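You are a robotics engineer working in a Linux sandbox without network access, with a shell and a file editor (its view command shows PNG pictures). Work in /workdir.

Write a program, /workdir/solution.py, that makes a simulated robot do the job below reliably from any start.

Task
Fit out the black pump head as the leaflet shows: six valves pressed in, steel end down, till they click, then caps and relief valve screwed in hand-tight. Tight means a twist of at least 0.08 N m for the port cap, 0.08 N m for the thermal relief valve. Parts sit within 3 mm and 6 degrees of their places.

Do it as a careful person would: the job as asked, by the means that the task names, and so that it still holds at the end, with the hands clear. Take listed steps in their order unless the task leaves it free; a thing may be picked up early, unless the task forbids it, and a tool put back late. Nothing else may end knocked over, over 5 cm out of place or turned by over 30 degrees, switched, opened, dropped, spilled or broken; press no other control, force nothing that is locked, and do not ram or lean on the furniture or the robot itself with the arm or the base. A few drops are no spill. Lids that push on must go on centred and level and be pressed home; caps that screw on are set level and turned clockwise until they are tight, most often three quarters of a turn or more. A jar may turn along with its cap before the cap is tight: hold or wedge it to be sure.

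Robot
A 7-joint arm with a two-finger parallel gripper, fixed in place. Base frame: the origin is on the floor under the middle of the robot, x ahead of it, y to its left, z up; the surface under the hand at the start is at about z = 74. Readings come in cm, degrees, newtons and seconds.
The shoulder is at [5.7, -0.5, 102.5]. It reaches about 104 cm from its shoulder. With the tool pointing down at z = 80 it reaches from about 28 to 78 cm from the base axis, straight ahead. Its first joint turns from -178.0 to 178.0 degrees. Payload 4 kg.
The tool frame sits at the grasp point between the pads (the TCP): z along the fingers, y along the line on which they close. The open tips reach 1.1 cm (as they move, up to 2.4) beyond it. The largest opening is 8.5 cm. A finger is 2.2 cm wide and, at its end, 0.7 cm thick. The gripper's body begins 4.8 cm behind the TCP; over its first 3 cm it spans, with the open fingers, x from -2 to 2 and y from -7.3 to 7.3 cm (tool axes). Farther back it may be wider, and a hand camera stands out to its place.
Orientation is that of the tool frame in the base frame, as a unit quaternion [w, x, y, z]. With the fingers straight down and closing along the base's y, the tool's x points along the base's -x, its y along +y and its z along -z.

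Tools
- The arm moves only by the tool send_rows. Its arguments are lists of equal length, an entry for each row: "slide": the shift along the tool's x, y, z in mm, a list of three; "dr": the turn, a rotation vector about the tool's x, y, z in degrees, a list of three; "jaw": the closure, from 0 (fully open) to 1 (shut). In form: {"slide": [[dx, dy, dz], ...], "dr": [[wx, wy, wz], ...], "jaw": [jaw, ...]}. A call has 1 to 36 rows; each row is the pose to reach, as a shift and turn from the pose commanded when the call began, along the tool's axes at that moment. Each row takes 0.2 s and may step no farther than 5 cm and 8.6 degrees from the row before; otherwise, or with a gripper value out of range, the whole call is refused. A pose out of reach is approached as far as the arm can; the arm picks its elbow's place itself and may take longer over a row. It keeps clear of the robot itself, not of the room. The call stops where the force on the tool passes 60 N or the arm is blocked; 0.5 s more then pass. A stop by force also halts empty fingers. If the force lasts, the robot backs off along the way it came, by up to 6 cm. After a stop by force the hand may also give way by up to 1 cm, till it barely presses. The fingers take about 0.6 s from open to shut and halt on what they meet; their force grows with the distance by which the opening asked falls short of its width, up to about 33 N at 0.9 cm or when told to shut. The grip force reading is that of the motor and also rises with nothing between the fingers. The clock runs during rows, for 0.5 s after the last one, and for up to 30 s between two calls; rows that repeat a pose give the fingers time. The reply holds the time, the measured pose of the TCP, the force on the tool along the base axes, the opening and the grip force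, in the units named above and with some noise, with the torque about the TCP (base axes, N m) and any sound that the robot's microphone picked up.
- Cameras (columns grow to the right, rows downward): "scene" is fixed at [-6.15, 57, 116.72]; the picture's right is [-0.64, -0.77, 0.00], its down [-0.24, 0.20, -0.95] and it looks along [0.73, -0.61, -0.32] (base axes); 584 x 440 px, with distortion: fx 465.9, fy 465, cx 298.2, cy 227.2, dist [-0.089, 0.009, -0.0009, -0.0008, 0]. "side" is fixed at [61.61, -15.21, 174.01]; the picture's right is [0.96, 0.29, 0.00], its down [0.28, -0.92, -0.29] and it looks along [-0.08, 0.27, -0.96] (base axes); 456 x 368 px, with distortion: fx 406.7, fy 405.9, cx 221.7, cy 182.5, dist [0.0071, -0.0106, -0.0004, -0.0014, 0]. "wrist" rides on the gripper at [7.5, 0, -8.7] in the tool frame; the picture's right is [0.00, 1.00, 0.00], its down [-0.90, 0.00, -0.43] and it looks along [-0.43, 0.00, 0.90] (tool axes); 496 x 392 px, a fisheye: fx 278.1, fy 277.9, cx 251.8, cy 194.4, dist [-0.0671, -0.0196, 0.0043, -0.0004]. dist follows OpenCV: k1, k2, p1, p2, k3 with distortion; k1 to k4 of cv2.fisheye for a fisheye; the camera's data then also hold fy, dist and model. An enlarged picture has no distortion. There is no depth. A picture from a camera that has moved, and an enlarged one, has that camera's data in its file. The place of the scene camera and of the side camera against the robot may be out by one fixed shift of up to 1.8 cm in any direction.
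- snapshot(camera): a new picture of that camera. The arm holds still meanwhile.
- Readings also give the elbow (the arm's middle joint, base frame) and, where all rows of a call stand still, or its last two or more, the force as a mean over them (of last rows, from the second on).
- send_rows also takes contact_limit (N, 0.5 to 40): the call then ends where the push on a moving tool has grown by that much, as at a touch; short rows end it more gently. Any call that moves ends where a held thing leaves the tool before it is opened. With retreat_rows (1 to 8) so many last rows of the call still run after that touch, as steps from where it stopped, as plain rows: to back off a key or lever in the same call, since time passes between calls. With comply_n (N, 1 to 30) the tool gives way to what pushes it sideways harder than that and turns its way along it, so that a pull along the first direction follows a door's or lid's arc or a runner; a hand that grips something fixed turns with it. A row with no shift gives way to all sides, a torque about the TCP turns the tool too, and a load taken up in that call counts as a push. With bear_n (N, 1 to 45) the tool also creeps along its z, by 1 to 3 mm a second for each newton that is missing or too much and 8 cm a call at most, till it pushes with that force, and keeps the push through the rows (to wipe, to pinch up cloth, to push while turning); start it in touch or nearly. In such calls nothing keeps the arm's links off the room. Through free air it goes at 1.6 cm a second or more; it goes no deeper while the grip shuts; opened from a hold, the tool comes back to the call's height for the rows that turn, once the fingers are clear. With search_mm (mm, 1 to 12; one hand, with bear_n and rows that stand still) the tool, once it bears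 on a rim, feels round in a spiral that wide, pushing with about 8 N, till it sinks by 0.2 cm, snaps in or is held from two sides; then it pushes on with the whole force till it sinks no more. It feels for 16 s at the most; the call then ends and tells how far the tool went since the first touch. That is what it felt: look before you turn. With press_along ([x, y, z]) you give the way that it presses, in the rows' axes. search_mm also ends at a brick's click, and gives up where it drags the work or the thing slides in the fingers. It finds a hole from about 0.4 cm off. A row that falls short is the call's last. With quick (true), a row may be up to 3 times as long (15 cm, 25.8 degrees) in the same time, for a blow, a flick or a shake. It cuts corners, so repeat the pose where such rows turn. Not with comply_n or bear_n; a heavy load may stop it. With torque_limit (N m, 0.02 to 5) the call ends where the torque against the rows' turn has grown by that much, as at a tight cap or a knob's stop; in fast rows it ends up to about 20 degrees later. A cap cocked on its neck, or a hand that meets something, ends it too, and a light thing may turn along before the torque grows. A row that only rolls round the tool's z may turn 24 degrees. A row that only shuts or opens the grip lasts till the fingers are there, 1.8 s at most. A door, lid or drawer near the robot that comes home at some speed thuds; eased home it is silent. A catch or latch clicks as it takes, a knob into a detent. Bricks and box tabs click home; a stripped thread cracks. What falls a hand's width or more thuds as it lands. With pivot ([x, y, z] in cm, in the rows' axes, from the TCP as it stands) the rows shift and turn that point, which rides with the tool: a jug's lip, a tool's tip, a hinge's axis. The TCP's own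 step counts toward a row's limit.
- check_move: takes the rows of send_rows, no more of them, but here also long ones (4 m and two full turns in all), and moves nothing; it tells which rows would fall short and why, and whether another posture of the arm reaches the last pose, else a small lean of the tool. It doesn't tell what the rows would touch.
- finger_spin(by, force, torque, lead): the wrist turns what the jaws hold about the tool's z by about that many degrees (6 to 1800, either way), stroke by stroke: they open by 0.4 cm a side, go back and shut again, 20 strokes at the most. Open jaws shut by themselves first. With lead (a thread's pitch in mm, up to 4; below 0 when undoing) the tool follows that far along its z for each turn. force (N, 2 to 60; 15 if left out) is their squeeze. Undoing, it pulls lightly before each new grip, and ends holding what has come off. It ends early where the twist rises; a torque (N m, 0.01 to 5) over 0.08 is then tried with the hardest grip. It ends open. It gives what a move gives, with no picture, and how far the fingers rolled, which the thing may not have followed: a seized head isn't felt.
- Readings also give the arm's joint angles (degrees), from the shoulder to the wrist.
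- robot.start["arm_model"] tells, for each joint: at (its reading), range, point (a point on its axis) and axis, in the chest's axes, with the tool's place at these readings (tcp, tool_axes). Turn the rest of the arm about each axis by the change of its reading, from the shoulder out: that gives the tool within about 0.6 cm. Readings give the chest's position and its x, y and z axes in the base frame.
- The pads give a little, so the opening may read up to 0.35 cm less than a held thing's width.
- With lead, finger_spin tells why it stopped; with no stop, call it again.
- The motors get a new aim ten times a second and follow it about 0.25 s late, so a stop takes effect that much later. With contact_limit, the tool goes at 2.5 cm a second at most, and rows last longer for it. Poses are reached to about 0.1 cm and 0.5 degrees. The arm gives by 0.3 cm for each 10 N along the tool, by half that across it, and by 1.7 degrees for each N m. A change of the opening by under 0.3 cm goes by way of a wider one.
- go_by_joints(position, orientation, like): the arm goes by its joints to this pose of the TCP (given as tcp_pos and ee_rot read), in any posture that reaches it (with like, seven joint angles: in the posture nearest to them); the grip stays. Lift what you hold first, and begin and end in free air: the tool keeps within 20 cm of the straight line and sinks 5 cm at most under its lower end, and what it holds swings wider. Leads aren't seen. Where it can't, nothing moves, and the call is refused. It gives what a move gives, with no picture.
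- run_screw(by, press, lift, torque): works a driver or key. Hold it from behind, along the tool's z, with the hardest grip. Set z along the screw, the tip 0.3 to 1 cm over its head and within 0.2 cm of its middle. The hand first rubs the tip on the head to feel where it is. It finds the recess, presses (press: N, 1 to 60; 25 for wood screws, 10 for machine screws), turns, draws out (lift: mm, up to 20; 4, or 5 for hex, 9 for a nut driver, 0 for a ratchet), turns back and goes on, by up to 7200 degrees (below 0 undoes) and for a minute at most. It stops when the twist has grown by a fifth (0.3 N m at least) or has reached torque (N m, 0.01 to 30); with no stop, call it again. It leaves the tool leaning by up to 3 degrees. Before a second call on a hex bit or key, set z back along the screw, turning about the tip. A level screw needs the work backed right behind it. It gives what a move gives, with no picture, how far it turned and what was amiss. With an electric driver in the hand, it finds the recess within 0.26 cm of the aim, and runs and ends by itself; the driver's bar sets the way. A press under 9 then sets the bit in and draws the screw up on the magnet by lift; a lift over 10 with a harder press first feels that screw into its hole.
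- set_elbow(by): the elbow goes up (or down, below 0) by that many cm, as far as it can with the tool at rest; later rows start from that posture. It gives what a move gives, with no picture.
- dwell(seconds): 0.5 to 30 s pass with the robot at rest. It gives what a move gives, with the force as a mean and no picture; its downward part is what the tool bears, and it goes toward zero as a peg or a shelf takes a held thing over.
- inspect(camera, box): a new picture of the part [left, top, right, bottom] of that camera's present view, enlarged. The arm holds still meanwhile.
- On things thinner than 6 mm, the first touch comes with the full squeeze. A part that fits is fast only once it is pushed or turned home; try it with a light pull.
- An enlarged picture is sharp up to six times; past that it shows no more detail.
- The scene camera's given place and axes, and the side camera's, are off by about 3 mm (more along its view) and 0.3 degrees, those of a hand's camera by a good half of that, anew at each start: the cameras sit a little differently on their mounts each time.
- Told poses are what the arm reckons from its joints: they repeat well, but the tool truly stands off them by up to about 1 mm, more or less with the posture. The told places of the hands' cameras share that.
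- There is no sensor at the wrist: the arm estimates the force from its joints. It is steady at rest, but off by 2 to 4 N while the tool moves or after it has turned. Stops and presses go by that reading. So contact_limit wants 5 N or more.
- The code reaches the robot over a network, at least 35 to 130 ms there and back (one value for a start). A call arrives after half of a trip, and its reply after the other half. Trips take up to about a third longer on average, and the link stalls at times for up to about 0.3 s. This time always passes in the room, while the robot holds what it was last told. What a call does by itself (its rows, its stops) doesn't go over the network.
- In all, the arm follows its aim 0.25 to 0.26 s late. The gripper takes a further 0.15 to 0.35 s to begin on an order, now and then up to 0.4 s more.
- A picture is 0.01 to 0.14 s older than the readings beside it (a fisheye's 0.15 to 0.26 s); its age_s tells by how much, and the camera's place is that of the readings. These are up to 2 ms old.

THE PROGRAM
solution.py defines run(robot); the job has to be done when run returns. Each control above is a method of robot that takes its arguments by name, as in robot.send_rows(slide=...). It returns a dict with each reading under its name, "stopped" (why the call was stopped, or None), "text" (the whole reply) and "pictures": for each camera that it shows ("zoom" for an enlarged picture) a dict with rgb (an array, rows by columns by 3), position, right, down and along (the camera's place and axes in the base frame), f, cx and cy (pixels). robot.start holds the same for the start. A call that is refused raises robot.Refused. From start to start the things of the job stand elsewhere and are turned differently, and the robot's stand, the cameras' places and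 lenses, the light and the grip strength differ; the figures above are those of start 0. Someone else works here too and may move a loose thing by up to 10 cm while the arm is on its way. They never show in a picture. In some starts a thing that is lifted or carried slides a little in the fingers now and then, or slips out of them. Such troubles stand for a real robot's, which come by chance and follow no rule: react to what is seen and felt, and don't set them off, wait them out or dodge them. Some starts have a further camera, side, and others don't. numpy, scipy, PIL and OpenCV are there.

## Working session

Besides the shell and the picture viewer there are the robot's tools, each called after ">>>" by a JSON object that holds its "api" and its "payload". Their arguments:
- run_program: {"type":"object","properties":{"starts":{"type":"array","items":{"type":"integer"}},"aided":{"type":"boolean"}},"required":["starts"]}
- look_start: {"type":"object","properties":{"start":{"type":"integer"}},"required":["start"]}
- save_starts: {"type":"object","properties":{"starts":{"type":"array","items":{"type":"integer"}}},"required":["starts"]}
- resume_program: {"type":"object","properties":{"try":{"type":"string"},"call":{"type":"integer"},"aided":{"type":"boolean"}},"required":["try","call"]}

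Start 0 reads:
t: 0.0
tcp_pos: [51.88, 3.97, 102.06]
ee_rot: [0.0, 0.001, 1.0, 0.0]
force: [0.0, 0.0, 0.0]
wrist_torque: [0.0, 0.0, 0.0]
gripper_width: 8.51
grip_force: 0.1
joint angles: [-29.3, 32.8, -57.9, 82.3, 27.8, 80.0, 150.8]
elbow: [25.1, -11.7, 138.09]
chest position: [0.0, 0.01, 102.48]
chest axes: [[1.0, 0.0, 0.0], [0.0, 1.0, 0.0], [0.0, 0.0, 1.0]]
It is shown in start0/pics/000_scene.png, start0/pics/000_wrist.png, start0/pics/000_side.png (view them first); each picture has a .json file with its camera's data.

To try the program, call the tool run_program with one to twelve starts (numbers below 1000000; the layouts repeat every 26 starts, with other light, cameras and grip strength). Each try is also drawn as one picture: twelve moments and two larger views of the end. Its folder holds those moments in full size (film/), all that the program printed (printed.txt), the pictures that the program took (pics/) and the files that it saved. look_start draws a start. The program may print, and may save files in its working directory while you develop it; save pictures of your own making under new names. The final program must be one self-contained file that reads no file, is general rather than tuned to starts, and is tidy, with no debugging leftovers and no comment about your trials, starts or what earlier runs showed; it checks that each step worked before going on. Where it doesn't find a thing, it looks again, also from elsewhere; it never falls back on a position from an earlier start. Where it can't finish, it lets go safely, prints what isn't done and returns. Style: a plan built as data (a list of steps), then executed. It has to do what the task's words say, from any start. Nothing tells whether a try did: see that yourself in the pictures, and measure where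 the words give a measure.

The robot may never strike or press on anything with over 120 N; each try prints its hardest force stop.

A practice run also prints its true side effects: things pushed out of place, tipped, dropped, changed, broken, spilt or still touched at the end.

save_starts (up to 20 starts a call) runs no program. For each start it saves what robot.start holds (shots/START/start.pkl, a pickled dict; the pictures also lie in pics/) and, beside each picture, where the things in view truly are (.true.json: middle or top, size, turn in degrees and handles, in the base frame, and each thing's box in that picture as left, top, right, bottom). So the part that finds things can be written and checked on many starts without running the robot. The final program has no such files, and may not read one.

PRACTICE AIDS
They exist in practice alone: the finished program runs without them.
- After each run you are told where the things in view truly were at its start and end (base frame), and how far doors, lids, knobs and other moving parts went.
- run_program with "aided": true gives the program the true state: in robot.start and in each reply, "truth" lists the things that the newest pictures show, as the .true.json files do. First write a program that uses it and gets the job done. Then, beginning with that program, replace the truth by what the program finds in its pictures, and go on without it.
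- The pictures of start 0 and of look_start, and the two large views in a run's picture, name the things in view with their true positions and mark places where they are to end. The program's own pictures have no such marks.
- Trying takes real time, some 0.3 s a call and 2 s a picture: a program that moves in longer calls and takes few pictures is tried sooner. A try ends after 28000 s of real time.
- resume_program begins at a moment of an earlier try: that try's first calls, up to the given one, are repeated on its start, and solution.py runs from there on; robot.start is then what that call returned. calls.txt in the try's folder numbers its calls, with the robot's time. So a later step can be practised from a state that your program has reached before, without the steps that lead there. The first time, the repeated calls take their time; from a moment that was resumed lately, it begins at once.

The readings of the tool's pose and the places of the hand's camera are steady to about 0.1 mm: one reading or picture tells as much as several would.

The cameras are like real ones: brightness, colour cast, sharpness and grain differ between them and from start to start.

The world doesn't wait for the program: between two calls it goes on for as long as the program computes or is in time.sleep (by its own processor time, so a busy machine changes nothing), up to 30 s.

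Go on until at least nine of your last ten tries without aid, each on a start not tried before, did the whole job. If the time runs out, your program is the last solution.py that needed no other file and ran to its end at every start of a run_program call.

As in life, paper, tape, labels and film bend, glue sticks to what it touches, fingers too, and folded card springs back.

```bash
cd /workdir; ls -laR . | head -50; for f in start0/pics/*.json; do echo $f; cat $f; echo; done; nproc; free -g; python3 -V; pip list 2>/dev/null
```

```text
.:
total 16
drwxr-xr-x  4 agent agent 4096 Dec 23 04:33 .
drwxr-xr-x 22 root  root  4096 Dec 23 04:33 ..
drwxr-xr-x  2 agent agent 4096 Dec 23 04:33 pics
drwxr-xr-x  3 agent agent 4096 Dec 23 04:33 start0

./pics:
total 8
drwxr-xr-x 2 agent agent 4096 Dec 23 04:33 .
drwxr-xr-x 4 agent agent 4096 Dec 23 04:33 ..

./start0:
total 12
drwxr-xr-x 3 agent agent 4096 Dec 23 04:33 .
drwxr-xr-x 4 agent agent 4096 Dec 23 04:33 ..
drwxr-xr-x 2 agent agent 4096 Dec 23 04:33 pics

./start0/pics:
total 936
drwxr-xr-x 2 agent agent   4096 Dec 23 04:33 .
drwxr-xr-x 3 agent agent   4096 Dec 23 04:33 ..
-rw-r--r-- 1 agent agent    274 Jan  1  1970 000_scene.json
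-rw-r--r-- 1 agent agent 426537 Jan  1  1970 000_scene.png
-rw-r--r-- 1 agent agent    276 Jan  1  1970 000_side.json
-rw-r--r-- 1 agent agent 254982 Jan  1  1970 000_side.png
-rw-r--r-- 1 agent agent    271 Jan  1  1970 000_wrist.json
-rw-r--r-- 1 agent agent 249459 Jan  1  1970 000_wrist.png
start0/pics/000_scene.json
{"position": [-6.15, 57.0, 116.72], "right": [-0.6427, -0.7661, 0.0], "down": [-0.2434, 0.2042, -0.9482], "along": [0.7264, -0.6094, -0.3177], "f": 465.9, "cx": 298.2, "cy": 227.2, "fy": 465.0, "dist": [-0.089, 0.009, -0.0009, -0.0008, 0], "model": "radial", "age_s": 0.038}
start0/pics/000_side.json
{"position": [61.61, -15.21, 174.01], "right": [0.9577, 0.2878, 0.0], "down": [0.2758, -0.9178, -0.2857], "along": [-0.0822, 0.2736, -0.9583], "f": 406.7, "cx": 221.7, "cy": 182.5, "fy": 405.9, "dist": [0.0071, -0.0106, -0.0004, -0.0014, 0], "model": "radial", "age_s": 0.085}
start0/pics/000_wrist.json
{"position": [44.23, 4.03, 110.84], "right": [0.003, 1.0, -0.0003], "down": [0.9022, -0.0026, 0.4314], "along": [0.4314, -0.0015, -0.9022], "f": 278.1, "cx": 251.8, "cy": 194.4, "fy": 277.9, "dist": [-0.0671, -0.0196, 0.0043, -0.0004], "model": "fisheye", "age_s": 0.246}
2
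               total        used        free      shared  buff/cache   available
Mem:               3           0           3           0           0           3
Swap:              0           0           0
Python 3.13.15
```

View /workdir/start0/pics/000_scene.png

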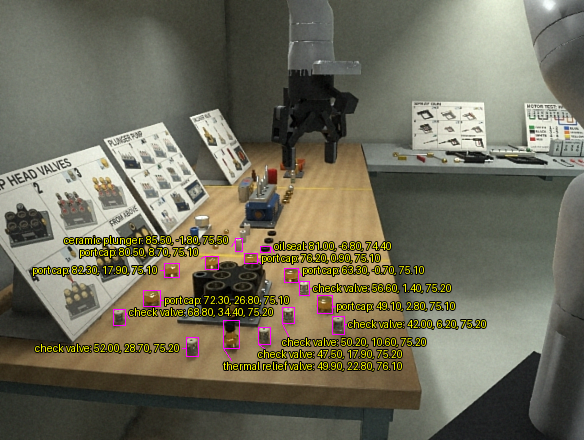

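View /workdir/start0/pics/000_wrist.png

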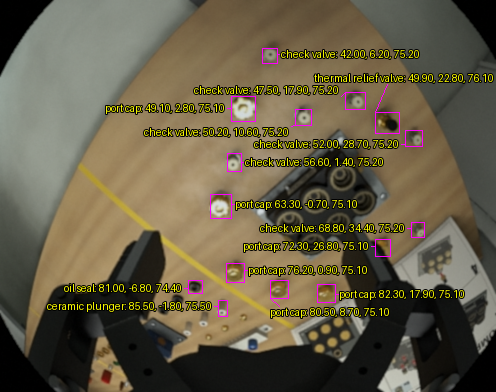

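View /workdir/start0/pics/000_side.png

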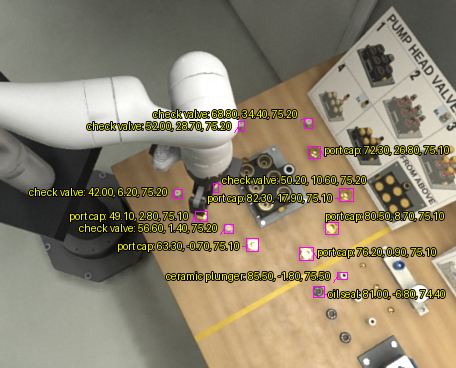

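>>> {"api": "save_starts", "payload": {"starts": [0,1,2,3,4,5,6,7,8,9,10,11,12]}}

```text
shots/0: start.pkl, pics/000_scene.true.json, pics/000_wrist.true.json, pics/000_side.true.json
shots/1: start.pkl, pics/000_scene.true.json, pics/000_wrist.true.json, pics/000_side.true.json
shots/2: start.pkl, pics/000_scene.true.json, pics/000_wrist.true.json, pics/000_side.true.json
shots/3: start.pkl, pics/000_scene.true.json, pics/000_wrist.true.json, pics/000_side.true.json
shots/4: start.pkl, pics/000_scene.true.json, pics/000_wrist.true.json, pics/000_side.true.json
shots/5: start.pkl, pics/000_scene.true.json, pics/000_wrist.true.json, pics/000_side.true.json
shots/6: start.pkl, pics/000_scene.true.json, pics/000_wrist.true.json, pics/000_side.true.json
shots/7: start.pkl, pics/000_scene.true.json, pics/000_wrist.true.json, pics/000_side.true.json
shots/8: start.pkl, pics/000_scene.true.json, pics/000_wrist.true.json, pics/000_side.true.json
shots/9: start.pkl, pics/000_scene.true.json, pics/000_wrist.true.json, pics/000_side.true.json
shots/10: start.pkl, pics/000_scene.true.json, pics/000_wrist.true.json, pics/000_side.true.json
shots/11: start.pkl, pics/000_scene.true.json, pics/000_wrist.true.json, pics/000_side.true.json
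shots/12: start.pkl, pics/000_scene.true.json, pics/000_wrist.true.json, pics/000_side.true.json
```

```bash
cd /workdir; ls -R shots | head -40; python3 -c "
import numpy, scipy, cv2, PIL; print(numpy.__version__, scipy.__version__, cv2.__version__, PIL.__version__)"; python3 -c "import matplotlib; print(matplotlib.__version__)"; python3 -c "import sklearn"; python3 -c "import torch"; python3 -c "import numba"; which gcc g++ cc
```

```text
shots:
0
1
10
11
12
2
3
4
5
6
7
8
9

shots/0:
pics
start.pkl

shots/0/pics:
000_scene.json
000_scene.png
000_scene.true.json
000_side.json
000_side.png
000_side.true.json
000_wrist.json
000_wrist.png
000_wrist.true.json

shots/1:
pics
start.pkl

shots/1/pics:
000_scene.json
000_scene.png
000_scene.true.json
000_side.json
000_side.png
2.3.5 1.16.1 4.12.0 12.3.0Traceback (most recent call last):
  File "<string>", line 1, in <module>
    import matplotlib; print(matplotlib.__version__)
    ^^^^^^^^^^^^^^^^^
ModuleNotFoundError: No module named 'matplotlib'
Traceback (most recent call last):
  File "<string>", line 1, in <module>
    import sklearn
ModuleNotFoundError: No module named 'sklearn'
Traceback (most recent call last):
  File "<string>", line 1, in <module>
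    import torch
ModuleNotFoundError: No module named 'torch'
Traceback (most recent call last):
  File "<string>", line 1, in <module>
    import numba
ModuleNotFoundError: No module named 'numba'
which: no gcc in (/usr/local/sbin:/usr/local/bin:/usr/sbin:/usr/bin:/sbin:/bin)
which: no g++ in (/usr/local/sbin:/usr/local/bin:/usr/sbin:/usr/bin:/sbin:/bin)
which: no cc in (/usr/local/sbin:/usr/local/bin:/usr/sbin:/usr/bin:/sbin:/bin)
```

```bash
cd /workdir; cat shots/0/pics/000_scene.true.json; echo; cat shots/0/pics/000_wrist.true.json; echo; python3 -c "
import pickle
s=pickle.load(open('shots/0/start.pkl','rb'))
for k,v in s.items():
    if k=='pictures':
        for c,p in v.items(): print(c,{a:(b if a!='rgb' else b.shape) for a,b in p.items()})
    else: print(k,v)
"
```

```text
{"time_s": 0.0, "things": [{"name": "check valve", "centre": [42.0, 6.2, 75.2], "size": [1.9, 1.9, 2.4], "yaw": -104.0, "tilt": 0, "foot_top_z": [74.0, 76.4], "box": [332, 316, 344, 334]}, {"name": "check valve", "centre": [52.0, 28.7, 75.2], "size": [1.9, 1.9, 2.4], "yaw": -118.0, "tilt": 0, "foot_top_z": [74.0, 76.4], "box": [186, 337, 198, 356]}, {"name": "check valve", "centre": [56.6, 1.4, 75.2], "size": [1.9, 1.9, 2.4], "yaw": -36.0, "tilt": 0, "foot_top_z": [74.0, 76.4], "box": [299, 281, 309, 295]}, {"name": "check valve", "centre": [68.8, 34.4, 75.2], "size": [1.9, 1.9, 2.4], "yaw": -63.0, "tilt": 0, "foot_top_z": [74.0, 76.4], "box": [113, 309, 125, 325]}, {"name": "check valve", "centre": [50.2, 10.6, 75.2], "size": [1.9, 1.9, 2.4], "yaw": -26.0, "tilt": 0, "foot_top_z": [74.0, 76.4], "box": [282, 307, 294, 323]}, {"name": "check valve", "centre": [47.5, 17.9, 75.2], "size": [1.9, 1.9, 2.4], "yaw": -148.0, "tilt": 0, "foot_top_z": [74.0, 76.4], "box": [258, 327, 270, 344]}, {"name":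 "port cap", "centre": [76.2, 0.9, 75.1], "size": [2.7, 3.1, 2.2], "yaw": -146.0, "tilt": 0, "foot_top_z": [74.0, 76.2], "box": [244, 253, 257, 263]}, {"name": "port cap", "centre": [80.5, 8.7, 75.1], "size": [2.7, 3.1, 2.2], "yaw": 46.0, "tilt": 0, "foot_top_z": [74.0, 76.2], "box": [205, 256, 218, 269]}, {"name": "port cap", "centre": [49.1, 2.8, 75.1], "size": [2.7, 3.1, 2.2], "yaw": 102.0, "tilt": 0, "foot_top_z": [74.0, 76.2], "box": [317, 295, 332, 313]}, {"name": "port cap", "centre": [72.3, 26.8, 75.1], "size": [2.7, 3.1, 2.2], "yaw": -104.0, "tilt": 0, "foot_top_z": [74.0, 76.2], "box": [143, 290, 160, 306]}, {"name": "port cap", "centre": [63.3, -0.7, 75.1], "size": [2.7, 3.1, 2.2], "yaw": -97.0, "tilt": 0, "foot_top_z": [74.0, 76.2], "box": [284, 268, 298, 282]}, {"name": "port cap", "centre": [82.3, 17.9, 75.1], "size": [2.7, 3.1, 2.2], "yaw": 27.0, "tilt": 0, "foot_top_z": [74.0, 76.2], "box": [164, 263, 179, 277]}, {"name": "thermal relief valve", "centre": [49.9, 22.8, 76.1], "size": [2.5, 2.2, 4.3], "yaw": -172.0, "tilt": 0, "foot_top_z": [74.0, 78.3], "box": [223, 320, 239, 348]}, {"name": "oil seal", "centre": [81.0, -6.8, 74.4], "size": [2.4, 2.4, 0.9], "yaw": 140.0, "tilt": 0, "foot_top_z": [74.0, 74.9], "box": [260, 246, 270, 252]}, {"name": "ceramic plunger", "centre": [85.5, -1.8, 75.5], "size": [1.6, 1.6, 3.0], "yaw": 140.0, "tilt": 0, "foot_top_z": [74.0, 77.0], "box": [235, 238, 242, 251]}]}
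{"time_s": 0.0, "things": [{"name": "check valve", "centre": [42.0, 6.2, 75.2], "size": [1.9, 1.9, 2.4], "yaw": -104.0, "tilt": 0, "foot_top_z": [74.0, 76.4], "box": [262, 48, 277, 63]}, {"name": "check valve", "centre": [52.0, 28.7, 75.2], "size": [1.9, 1.9, 2.4], "yaw": -118.0, "tilt": 0, "foot_top_z": [74.0, 76.4], "box": [405, 130, 422, 146]}, {"name": "check valve", "centre": [56.6, 1.4, 75.2], "size": [1.9, 1.9, 2.4], "yaw": -36.0, "tilt": 0, "foot_top_z": [74.0, 76.4], "box": [227, 153, 241, 171]}, {"name": "check valve", "centre": [68.8, 34.4, 75.2], "size": [1.9, 1.9, 2.4], "yaw": -63.0, "tilt": 0, "foot_top_z": [74.0, 76.4], "box": [411, 222, 424, 237]}, {"name": "check valve", "centre": [50.2, 10.6, 75.2], "size": [1.9, 1.9, 2.4], "yaw": -26.0, "tilt": 0, "foot_top_z": [74.0, 76.4], "box": [295, 109, 311, 125]}, {"name": "check valve", "centre": [47.5, 17.9, 75.2], "size": [1.9, 1.9, 2.4], "yaw": -148.0, "tilt": 0, "foot_top_z": [74.0, 76.4], "box": [345, 92, 365, 109]}, {"name": "port cap", "centre": [76.2, 0.9, 75.1], "size": [2.7, 3.1, 2.2], "yaw": -146.0, "tilt": 0, "foot_top_z": [74.0, 76.2], "box": [226, 263, 244, 282]}, {"name": "port cap", "centre": [80.5, 8.7, 75.1], "size": [2.7, 3.1, 2.2], "yaw": 46.0, "tilt": 0, "foot_top_z": [74.0, 76.2], "box": [270, 280, 288, 298]}, {"name": "port cap", "centre": [49.1, 2.8, 75.1], "size": [2.7, 3.1, 2.2], "yaw": 102.0, "tilt": 0, "foot_top_z": [74.0, 76.2], "box": [231, 96, 255, 121]}, {"name": "port cap", "centre": [72.3, 26.8, 75.1], "size": [2.7, 3.1, 2.2], "yaw": -104.0, "tilt": 0, "foot_top_z": [74.0, 76.2], "box": [375, 239, 390, 256]}, {"name": "port cap", "centre": [63.3, -0.7, 75.1], "size": [2.7, 3.1, 2.2], "yaw": -97.0, "tilt": 0, "foot_top_z": [74.0, 76.2], "box": [210, 194, 231, 218]}, {"name": "port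 cap", "centre": [82.3, 17.9, 75.1], "size": [2.7, 3.1, 2.2], "yaw": 27.0, "tilt": 0, "foot_top_z": [74.0, 76.2], "box": [317, 284, 335, 302]}, {"name": "thermal relief valve", "centre": [49.9, 22.8, 76.1], "size": [2.5, 2.2, 4.3], "yaw": -172.0, "tilt": 0, "foot_top_z": [74.0, 78.3], "box": [375, 112, 399, 133]}, {"name": "oil seal", "centre": [81.0, -6.8, 74.4], "size": [2.4, 2.4, 0.9], "yaw": 140.0, "tilt": 0, "foot_top_z": [74.0, 74.9], "box": [188, 280, 202, 293]}, {"name": "ceramic plunger", "centre": [85.5, -1.8, 75.5], "size": [1.6, 1.6, 3.0], "yaw": 140.0, "tilt": 0, "foot_top_z": [74.0, 77.0], "box": [218, 300, 227, 316]}]}
stopped None
text t: 0.0
tcp_pos: [51.88, 3.97, 102.06]
ee_rot: [0.0, 0.001, 1.0, 0.0]
force: [0.0, 0.0, 0.0]
wrist_torque: [0.0, 0.0, 0.0]
gripper_width: 8.51
grip_force: 0.1
joint angles: [-29.3, 32.8, -57.9, 82.3, 27.8, 80.0, 150.8]
elbow: [25.1, -11.7, 138.09]
chest position: [0.0, 0.01, 102.48]
chest axes: [[1.0, 0.0, 0.0], [0.0, 1.0, 0.0], [0.0, 0.0, 1.0]]
t 0.0
tcp_pos [51.88, 3.97, 102.06]
ee_rot [0.0, 0.001, 1.0, 0.0]
force [0.0, 0.0, 0.0]
wrist_torque [0.0, 0.0, 0.0]
gripper_width 8.51
grip_force 0.1
joint angles [-29.3, 32.8, -57.9, 82.3, 27.8, 80.0, 150.8]
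elbow [25.1, -11.7, 138.09]
chest position [0.0, 0.01, 102.48]
chest axes [[1.0, 0.0, 0.0], [0.0, 1.0, 0.0], [0.0, 0.0, 1.0]]
scene {'position': array([ -6.15,  57.  , 116.72]), 'right': array([-0.6427, -0.7661,  0.    ]), 'down': array([-0.2434,  0.2042, -0.9482]), 'along': array([ 0.7264, -0.6094, -0.3177]), 'f': 465.9, 'cx': 298.2, 'cy': 227.2, 'fy': 465.0, 'dist': array([-0.089 ,  0.009 , -0.0009, -0.0008,  0.    ]), 'model': 'radial', 'age_s': 0.038, 'rgb': (440, 584, 3)}
wrist {'position': array([ 44.23,   4.03, 110.84]), 'right': array([ 3.e-03,  1.e+00, -3.e-04]), 'down': array([ 0.9022, -0.0026,  0.4314]), 'along': array([ 0.4314, -0.0015, -0.9022]), 'f': 278.1, 'cx': 251.8, 'cy': 194.4, 'fy': 277.9, 'dist': array([-0.0671, -0.0196,  0.0043, -0.0004]), 'model': 'fisheye', 'age_s': 0.246, 'rgb': (392, 496, 3)}
side {'position': array([ 61.61, -15.21, 174.01]), 'right': array([0.9577, 0.2878, 0.    ]), 'down': array([ 0.2758, -0.9178, -0.2857]), 'along': array([-0.0822,  0.2736, -0.9583]), 'f': 406.7, 'cx': 221.7, 'cy': 182.5, 'fy': 405.9, 'dist': array([ 0.0071, -0.0106, -0.0004, -0.0014,  0.    ]), 'model': 'radial', 'age_s': 0.085, 'rgb': (368, 456, 3)}
arm_model {'at': [-29.3, 32.8, -57.89, 82.33, 27.8, 80.0, 150.78], 'range': [[-175.0, 175.0], [-126.0, 126.0], [-175.0, 175.0], [2.0, 145.0], [-175.0, 175.0], [-117.0, 117.0], [-175.0, 175.0]], 'point': [[6.0, 0.0, -12.84], [5.74, -0.47, 0.0], [15.36, -6.6, 17.68], [25.07, -11.66, 35.66], [42.77, -1.14, 32.35], [51.87, 3.96, 30.51], [51.87, 3.97, 13.77]], 'axis': [[0.0, 0.0, 1.0], [0.4894, 0.872, 0.0], [-0.4723, 0.2651, -0.8406], [-0.3607, 0.812, 0.4588], [-0.8601, -0.4799, 0.1731], [-0.4873, 0.8732, -0.0006], [-0.0007, 0.0003, 1.0]], 'slides': [False, False, False, False, False, False, False], 'tcp': [51.88, 3.96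, -0.44], 'tool_axes': [[-1.0, 0.0009, -0.0007], [0.0009, 1.0, -0.0003], [0.0007, -0.0003, -1.0]]}
```

```bash
cd /workdir; mkdir -p v; cat > mont.py <<'E'
import sys, numpy as np
from PIL import Image, ImageDraw
def mont(files, out, cols, scale=1.0, labels=None):
    ims=[Image.open(f).convert('RGB') if isinstance(f,str) else Image.fromarray(f) for f in files]
    ims=[i.resize((int(i.width*scale),int(i.height*scale)),Image.LANCZOS) for i in ims]
    w=max(i.width for i in ims);h=max(i.height for i in ims)
    rows=(len(ims)+cols-1)//cols
    M=Image.new('RGB',(w*cols,h*rows))
    for k,i in enumerate(ims):
        d=ImageDraw.Draw(i); d.text((3,3),str(labels[k]) if labels else (files[k][-34:] if isinstance(files[k],str) else str(k)),fill=(255,255,0))
        M.paste(i,((k%cols)*w,(k//cols)*h))
    M.save(out)
if __name__=='__main__':
    mont(sys.argv[4:],sys.argv[1],int(sys.argv[2]),float(sys.argv[3]))
E
python3 mont.py v/a.png 3 1 shots/{1,2,3,4,5,6,7,8,9}/pics/000_scene.png; python3 mont.py v/b.png 3 1 shots/{1,2,3,4,5,6,7,8,9}/pics/000_wrist.png;  python3 mont.py v/c.png 3 1 shots/{1,2,3,4,5,6,7,8,9}/pics/000_side.png
```

```text
(no output)
```

View /workdir/v/a.png

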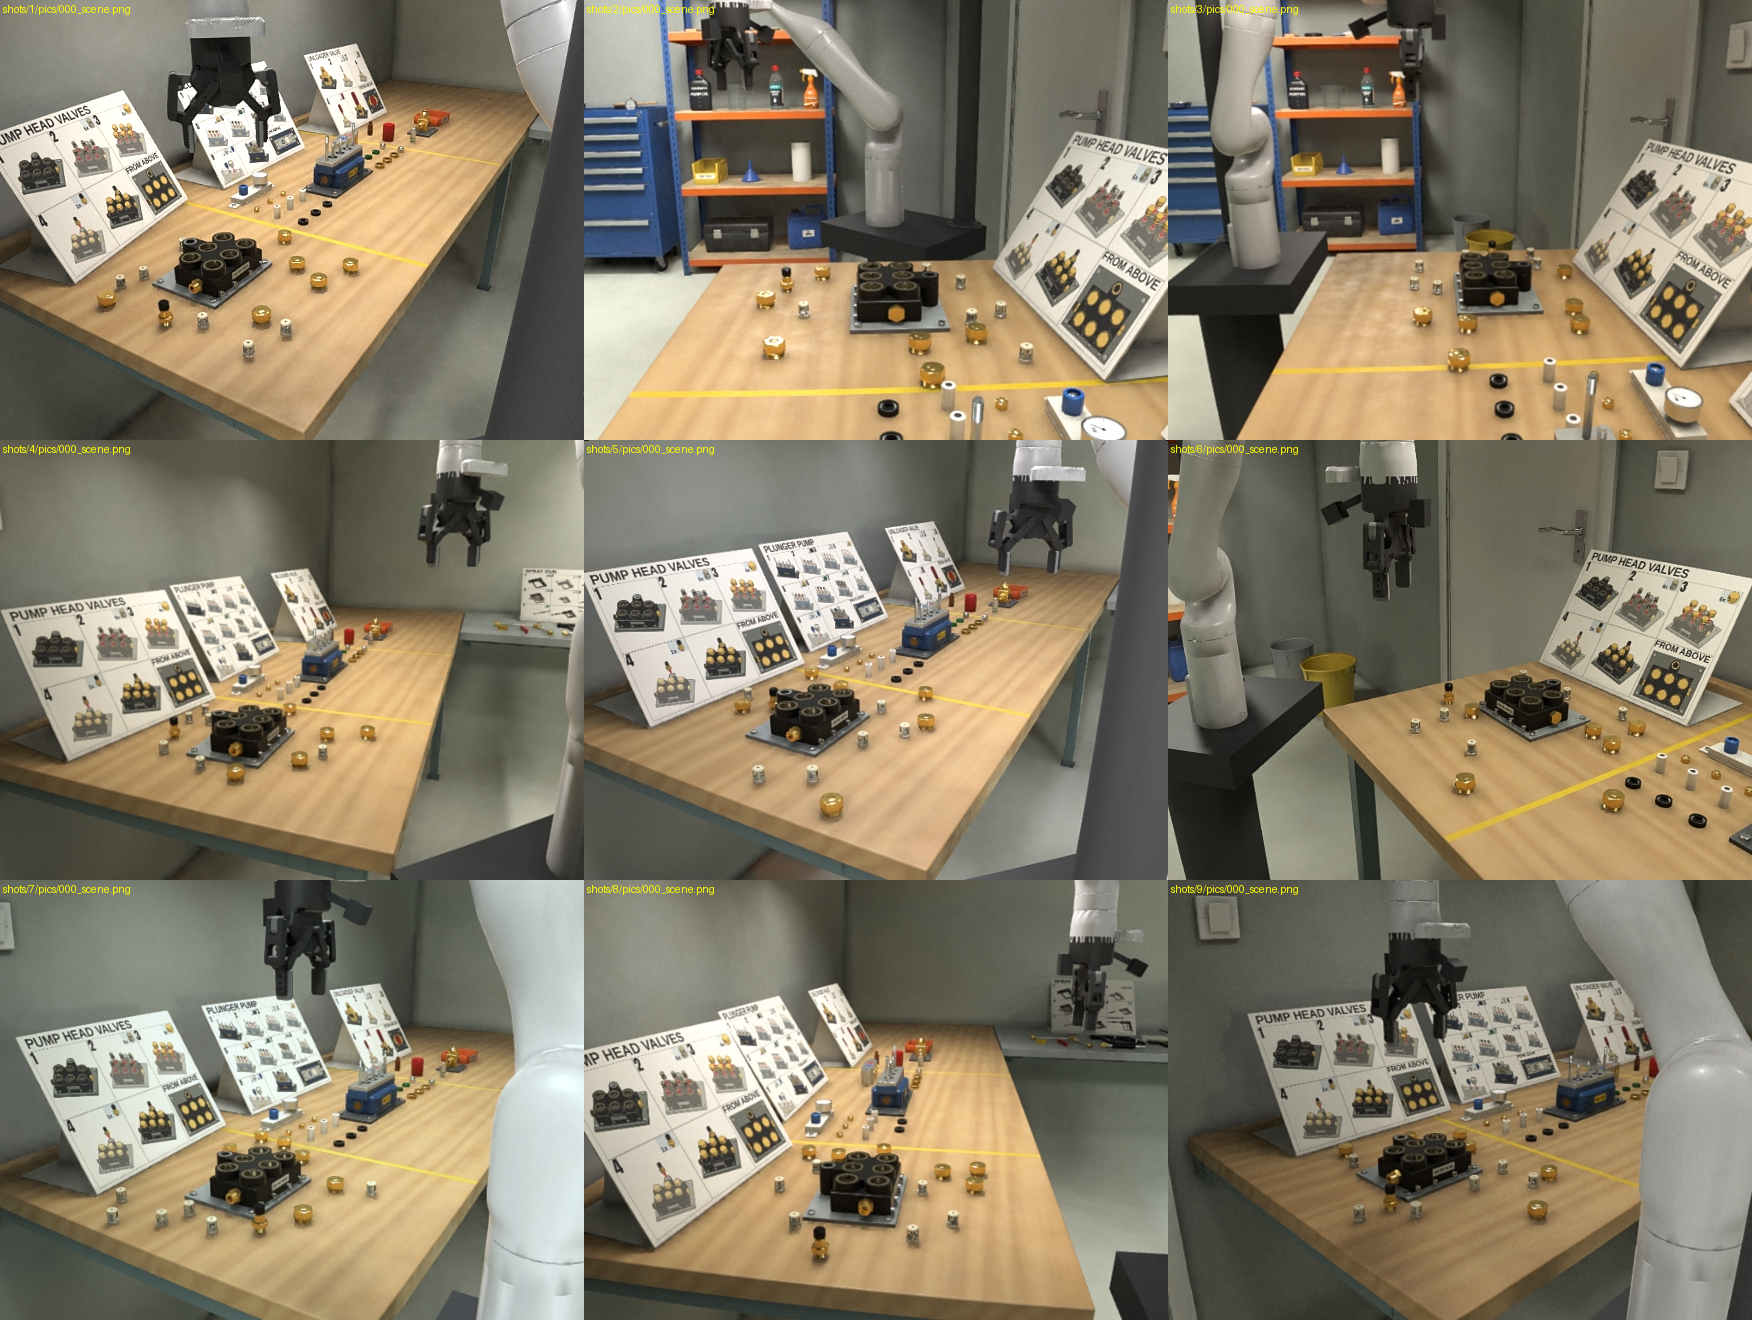

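View /workdir/v/b.png

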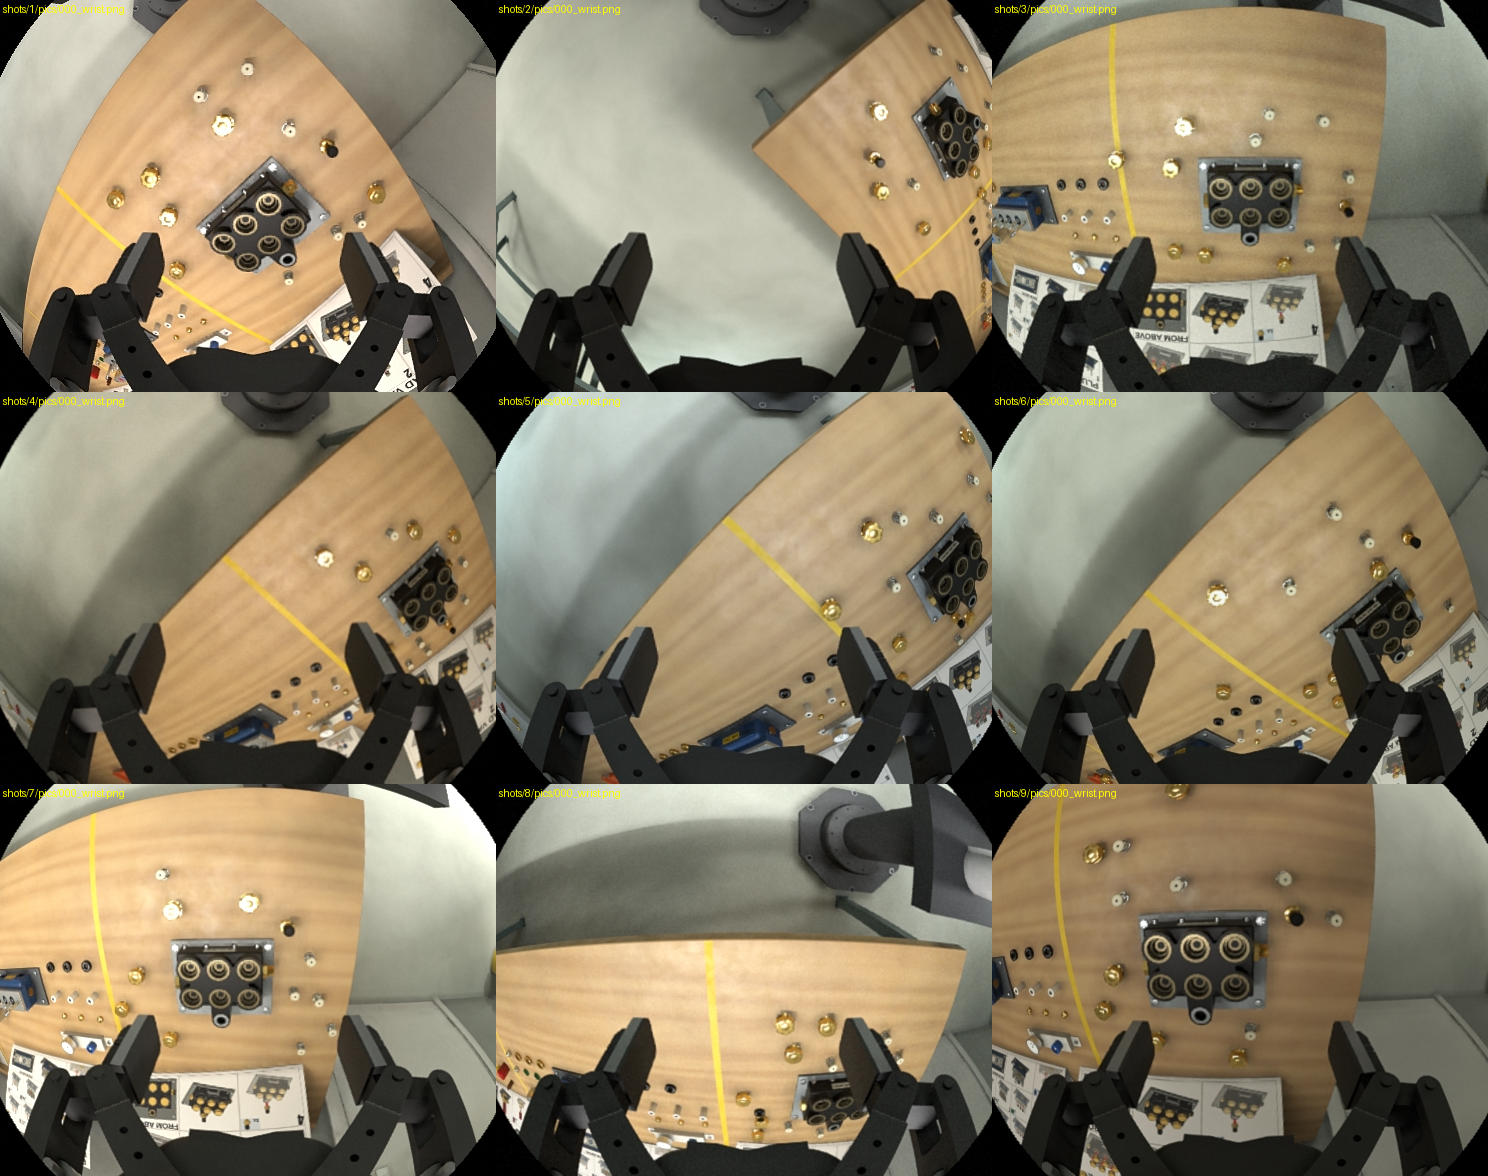

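View /workdir/v/c.png

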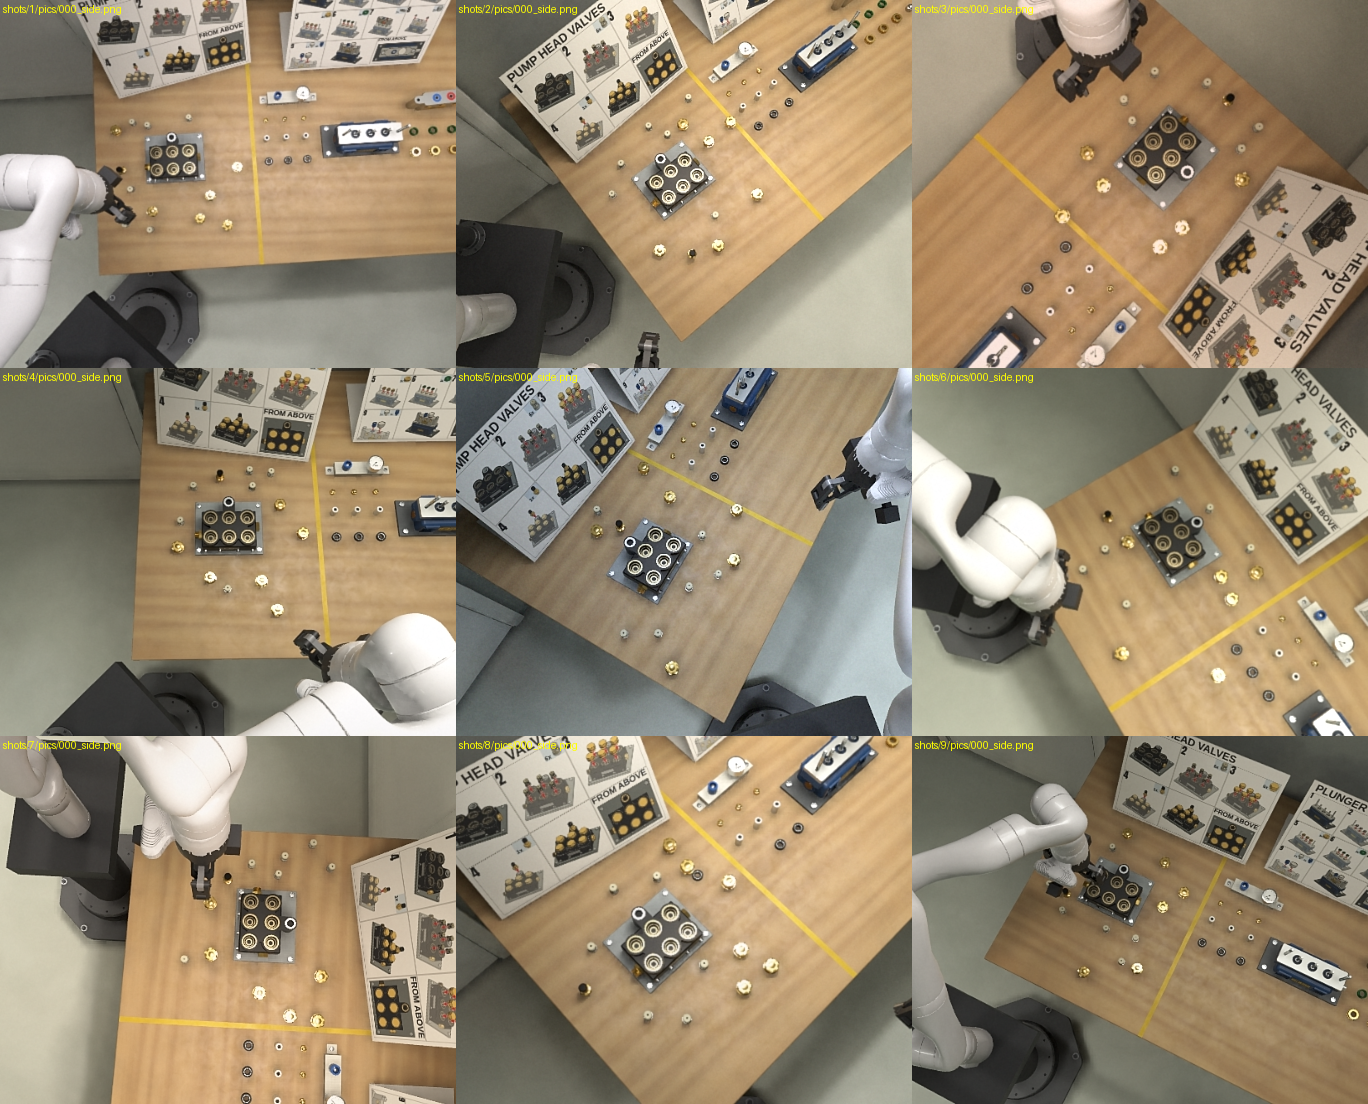

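>>> {"api": "save_starts", "payload": {"starts": [13,14,15,16,17,18,19,20,21,22,23,24,25,26,27,28]}}

```text
shots/13: start.pkl, pics/000_scene.true.json, pics/000_wrist.true.json, pics/000_side.true.json
shots/14: start.pkl, pics/000_scene.true.json, pics/000_wrist.true.json, pics/000_side.true.json
shots/15: start.pkl, pics/000_scene.true.json, pics/000_wrist.true.json, pics/000_side.true.json
shots/16: start.pkl, pics/000_scene.true.json, pics/000_wrist.true.json, pics/000_side.true.json
shots/17: start.pkl, pics/000_scene.true.json, pics/000_wrist.true.json, pics/000_side.true.json
shots/18: start.pkl, pics/000_scene.true.json, pics/000_wrist.true.json, pics/000_side.true.json
shots/19: start.pkl, pics/000_scene.true.json, pics/000_wrist.true.json, pics/000_side.true.json
shots/20: start.pkl, pics/000_scene.true.json, pics/000_wrist.true.json, pics/000_side.true.json
shots/21: start.pkl, pics/000_scene.true.json, pics/000_wrist.true.json, pics/000_side.true.json
shots/22: start.pkl, pics/000_scene.true.json, pics/000_wrist.true.json, pics/000_side.true.json
shots/23: start.pkl, pics/000_scene.true.json, pics/000_wrist.true.json, pics/000_side.true.json
shots/24: start.pkl, pics/000_scene.true.json, pics/000_wrist.true.json, pics/000_side.true.json
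shots/25: start.pkl, pics/000_scene.true.json, pics/000_wrist.true.json, pics/000_side.true.json
shots/26: start.pkl, pics/000_scene.true.json, pics/000_wrist.true.json, pics/000_side.true.json
shots/27: start.pkl, pics/000_scene.true.json, pics/000_wrist.true.json, pics/000_side.true.json
shots/28: start.pkl, pics/000_scene.true.json, pics/000_wrist.true.json, pics/000_side.true.json
```

```bash
cd /workdir; python3 -c "
import pickle,json,glob,numpy as np
for i in range(29):
    s=pickle.load(open(f'shots/{i}/start.pkl','rb'))
    T={}
    for f in glob.glob(f'shots/{i}/pics/*.true.json'):
        for t in json.load(open(f))['things']: T[(t['name'],tuple(t['centre']))]=t
    names={}
    for (n,c) in T: names.setdefault(n,[]).append(c)
    P=np.array([c for (n,c) in T if n in('check valve','port cap','thermal relief valve')])
    D=np.linalg.norm(P[:,None,:2]-P[None,:,:2],axis=2)+np.eye(len(P))*99
    r=np.linalg.norm(P[:,:2],axis=1)
    print(i,list(s['pictures']),s['tcp_pos'],s['ee_rot'],'chest',s['chest position'],'z',sorted(set(t['foot_top_z'][0] for t in T.values())),{n[:9]:len(v) for n,v in names.items()},'mind %.1f r %.0f-%.0f'%(D.min(),r.min(),r.max()),P.mean(0).round(0), set(t['tilt'] for t in T.values()), 'wf',s['pictures']['wrist']['f'],s['pictures']['wrist']['model'],s['pictures']['wrist']['rgb'].shape)
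"
```

```text
0 ['scene', 'wrist', 'side'] [51.88, 3.97, 102.06] [0.0, 0.001, 1.0, 0.0] chest [0.0, 0.01, 102.48] z [74.0] {'check val': 6, 'port cap': 6, 'thermal r': 1, 'oil seal': 1, 'ceramic p': 1} mind 5.5 r 42-84 [61. 14. 75.] {0} wf 278.1 fisheye (392, 496, 3)
1 ['scene', 'wrist', 'side'] [47.02, 27.26, 104.4] [0.0, 0.0, 1.0, 0.0] chest [0.01, 0.01, 102.46] z [74.0] {'check val': 6, 'port cap': 6, 'thermal r': 1} mind 4.6 r 47-83 [57. 27. 75.] {0} wf 278.1 fisheye (392, 496, 3)
2 ['scene', 'wrist', 'side'] [45.92, -2.78, 109.12] [0.001, 0.0, 1.0, 0.0] chest [-0.01, -0.01, 102.49] z [74.0] {'check val': 6, 'port cap': 6, 'thermal r': 1} mind 5.2 r 44-81 [48. 40. 75.] {0} wf 278.1 fisheye (392, 496, 3)
3 ['scene', 'wrist', 'side'] [41.42, -19.97, 109.73] [-0.001, -0.001, 1.0, 0.0] chest [-0.0, 0.01, 102.49] z [74.0] {'check val': 6, 'port cap': 6, 'thermal r': 1} mind 4.8 r 42-75 [ 55. -18.  75.] {0} wf 278.1 fisheye (392, 496, 3)
4 ['scene', 'wrist', 'side'] [44.94, -9.76, 108.89] [0.0, 0.0, 1.0, 0.0] chest [-0.01, 0.01, 102.48] z [74.0] {'check val': 6, 'port cap': 6, 'thermal r': 1} mind 4.9 r 50-84 [62. 24. 75.] {0} wf 278.1 fisheye (392, 496, 3)
5 ['scene', 'wrist', 'side'] [53.08, -11.52, 101.85] [-0.001, -0.001, 1.0, 0.0] chest [0.02, -0.0, 102.46] z [74.0] {'check val': 6, 'port cap': 6, 'thermal r': 1, 'oil seal': 3} mind 5.4 r 43-87 [60. 22. 75.] {0} wf 278.1 fisheye (392, 496, 3)
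6 ['scene', 'wrist', 'side'] [45.09, -9.31, 103.34] [0.0, 0.0, 1.0, -0.001] chest [-0.0, -0.01, 102.46] z [74.0] {'check val': 6, 'port cap': 6, 'thermal r': 1} mind 5.6 r 44-83 [63.  8. 75.] {0} wf 278.1 fisheye (392, 496, 3)
7 ['scene', 'wrist', 'side'] [41.85, -19.07, 109.28] [0.0, 0.0, 1.0, 0.0] chest [0.01, -0.0, 102.49] z [74.0] {'check val': 6, 'port cap': 6, 'thermal r': 1} mind 4.8 r 46-82 [ 56. -23.  75.] {0} wf 278.1 fisheye (392, 496, 3)
8 ['scene', 'wrist', 'side'] [17.82, -42.33, 102.1] [0.0, 0.0, 1.0, 0.0] chest [0.01, -0.0, 102.48] z [74.0] {'check val': 6, 'port cap': 6, 'thermal r': 1} mind 6.3 r 43-79 [ 52. -27.  75.] {0} wf 278.1 fisheye (392, 496, 3)
9 ['scene', 'wrist', 'side'] [53.67, -8.5, 100.76] [0.0, 0.001, 1.0, 0.0] chest [-0.02, -0.0, 102.48] z [74.0] {'check val': 6, 'port cap': 6, 'thermal r': 1, 'oil seal': 1, 'ceramic p': 1, 'valve lea': 1} mind 4.7 r 40-78 [ 56. -16.  75.] {0} wf 278.1 fisheye (392, 496, 3)
10 ['scene', 'wrist', 'side'] [46.52, 6.96, 105.58] [0.0, -0.001, 1.0, 0.0] chest [0.01, -0.01, 102.5] z [74.0] {'check val': 6, 'port cap': 6, 'thermal r': 1} mind 5.1 r 45-76 [ 51. -27.  75.] {0} wf 278.1 fisheye (392, 496, 3)
11 ['scene', 'wrist', 'side'] [45.77, 4.5, 102.64] [0.0, 0.0, 1.0, 0.0] chest [0.02, 0.01, 102.47] z [74.0] {'check val': 6, 'port cap': 6, 'thermal r': 1, 'oil seal': 1} mind 4.7 r 48-82 [55. 35. 75.] {0} wf 278.1 fisheye (392, 496, 3)
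12 ['scene', 'wrist', 'side'] [45.15, -8.59, 108.42] [0.0, -0.001, 1.0, 0.0] chest [-0.0, -0.0, 102.49] z [74.0] {'check val': 6, 'port cap': 6, 'thermal r': 1} mind 4.8 r 37-79 [ 50. -28.  75.] {0} wf 278.1 fisheye (392, 496, 3)
13 ['scene', 'wrist', 'side'] [21.91, 30.59, 110.36] [0.0, 0.0, 1.0, 0.0] chest [-0.0, -0.01, 102.49] z [74.0] {'check val': 6, 'port cap': 6, 'thermal r': 1} mind 6.1 r 42-82 [59. 21. 75.] {0} wf 278.1 fisheye (392, 496, 3)
14 ['scene', 'wrist', 'side'] [48.78, -23.75, 100.75] [-0.001, -0.001, 1.0, 0.0] chest [-0.01, 0.01, 102.47] z [74.0] {'check val': 6, 'port cap': 6, 'thermal r': 1, 'oil seal': 2, 'ceramic p': 1} mind 5.0 r 45-79 [ 60. -21.  75.] {0} wf 278.1 fisheye (392, 496, 3)
15 ['scene', 'wrist', 'side'] [28.29, -36.27, 108.7] [0.0, 0.0, 1.0, 0.0] chest [0.0, 0.01, 102.48] z [74.0] {'check val': 6, 'port cap': 6, 'thermal r': 1, 'oil seal': 1} mind 6.3 r 42-75 [ 55. -19.  75.] {0} wf 278.1 fisheye (392, 496, 3)
16 ['scene', 'wrist', 'side'] [49.67, -21.98, 101.88] [-0.002, 0.0, 1.0, 0.001] chest [-0.02, -0.01, 102.48] z [74.0] {'check val': 6, 'port cap': 6, 'thermal r': 1} mind 5.6 r 47-80 [60.  6. 75.] {0} wf 278.1 fisheye (392, 496, 3)
17 ['scene', 'wrist', 'side'] [24.03, -39.18, 106.17] [0.0, 0.0, 1.0, 0.0] chest [-0.01, 0.0, 102.49] z [74.0] {'check val': 6, 'port cap': 6, 'thermal r': 1} mind 5.1 r 45-84 [ 62. -18.  75.] {0} wf 278.1 fisheye (392, 496, 3)
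18 ['scene', 'wrist', 'side'] [54.27, -3.14, 100.69] [0.001, 0.001, 1.0, 0.0] chest [-0.01, 0.02, 102.48] z [74.0] {'check val': 6, 'port cap': 6, 'thermal r': 1, 'oil seal': 2, 'ceramic p': 1} mind 5.6 r 43-80 [58. 21. 75.] {0} wf 278.1 fisheye (392, 496, 3)
19 ['scene', 'wrist', 'side'] [45.55, -6.67, 109.4] [0.001, 0.0, 1.0, -0.001] chest [0.0, 0.01, 102.48] z [74.0] {'check val': 6, 'port cap': 6, 'thermal r': 1} mind 5.0 r 39-85 [63. 24. 75.] {0} wf 278.1 fisheye (392, 496, 3)
20 ['scene', 'wrist', 'side'] [48.96, 19.45, 101.7] [0.0, 0.0, 1.0, 0.0] chest [0.01, -0.01, 102.48] z [74.0] {'check val': 6, 'port cap': 6, 'thermal r': 1} mind 5.7 r 40-80 [ 57. -18.  75.] {0} wf 278.1 fisheye (392, 496, 3)
21 ['scene', 'wrist', 'side'] [29.26, 30.0, 110.18] [0.0, 0.001, 1.0, -0.001] chest [-0.01, -0.01, 102.48] z [74.0] {'check val': 6, 'port cap': 6, 'thermal r': 1} mind 5.7 r 42-83 [55. 25. 75.] {0} wf 278.1 fisheye (392, 496, 3)
22 ['scene', 'wrist', 'side'] [45.09, 9.01, 109.3] [0.0, 0.0, 1.0, 0.0] chest [0.0, 0.0, 102.49] z [74.0] {'check val': 6, 'port cap': 6, 'thermal r': 1} mind 6.0 r 51-85 [66. 12. 75.] {0} wf 278.1 fisheye (392, 496, 3)
23 ['scene', 'wrist', 'side'] [31.85, -31.08, 104.75] [0.0, 0.0, 1.0, 0.0] chest [0.0, 0.0, 102.48] z [74.0] {'check val': 6, 'port cap': 6, 'thermal r': 1, 'oil seal': 2, 'ceramic p': 1} mind 5.7 r 40-76 [ 53. -20.  75.] {0} wf 278.1 fisheye (392, 496, 3)
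24 ['scene', 'wrist', 'side'] [46.78, 12.44, 101.05] [0.002, 0.0, 1.0, 0.001] chest [-0.0, 0.01, 102.49] z [74.0] {'check val': 6, 'port cap': 6, 'thermal r': 1, 'oil seal': 2, 'ceramic p': 1} mind 5.7 r 53-82 [56. 35. 75.] {0} wf 278.1 fisheye (392, 496, 3)
25 ['scene', 'wrist', 'side'] [54.29, 0.98, 99.95] [-0.001, -0.001, 1.0, 0.0] chest [-0.01, -0.01, 102.48] z [74.0] {'check val': 6, 'port cap': 6, 'thermal r': 1} mind 4.7 r 41-80 [ 61. -19.  75.] {0} wf 278.1 fisheye (392, 496, 3)
26 ['scene', 'wrist', 'side'] [50.28, -20.53, 103.48] [0.0, 0.0, 1.0, 0.0] chest [-0.0, 0.01, 102.5] z [74.0] {'check val': 6, 'port cap': 6, 'thermal r': 1, 'oil seal': 1} mind 5.5 r 42-84 [61. 14. 75.] {0} wf 278.1 fisheye (392, 496, 3)
27 ['scene', 'wrist', 'side'] [49.9, 13.07, 101.54] [-0.001, 0.002, 1.0, 0.0] chest [-0.0, 0.01, 102.49] z [74.0] {'check val': 6, 'port cap': 6, 'thermal r': 1, 'oil seal': 1, 'ceramic p': 1} mind 4.6 r 47-83 [57. 27. 75.] {0} wf 278.1 fisheye (392, 496, 3)
28 ['scene', 'wrist', 'side'] [45.25, 3.49, 108.44] [0.0, 0.0, 1.0, 0.001] chest [0.01, 0.01, 102.5] z [74.0] {'check val': 6, 'port cap': 6, 'thermal r': 1} mind 5.2 r 44-81 [48. 40. 75.] {0} wf 278.1 fisheye (392, 496, 3)
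```

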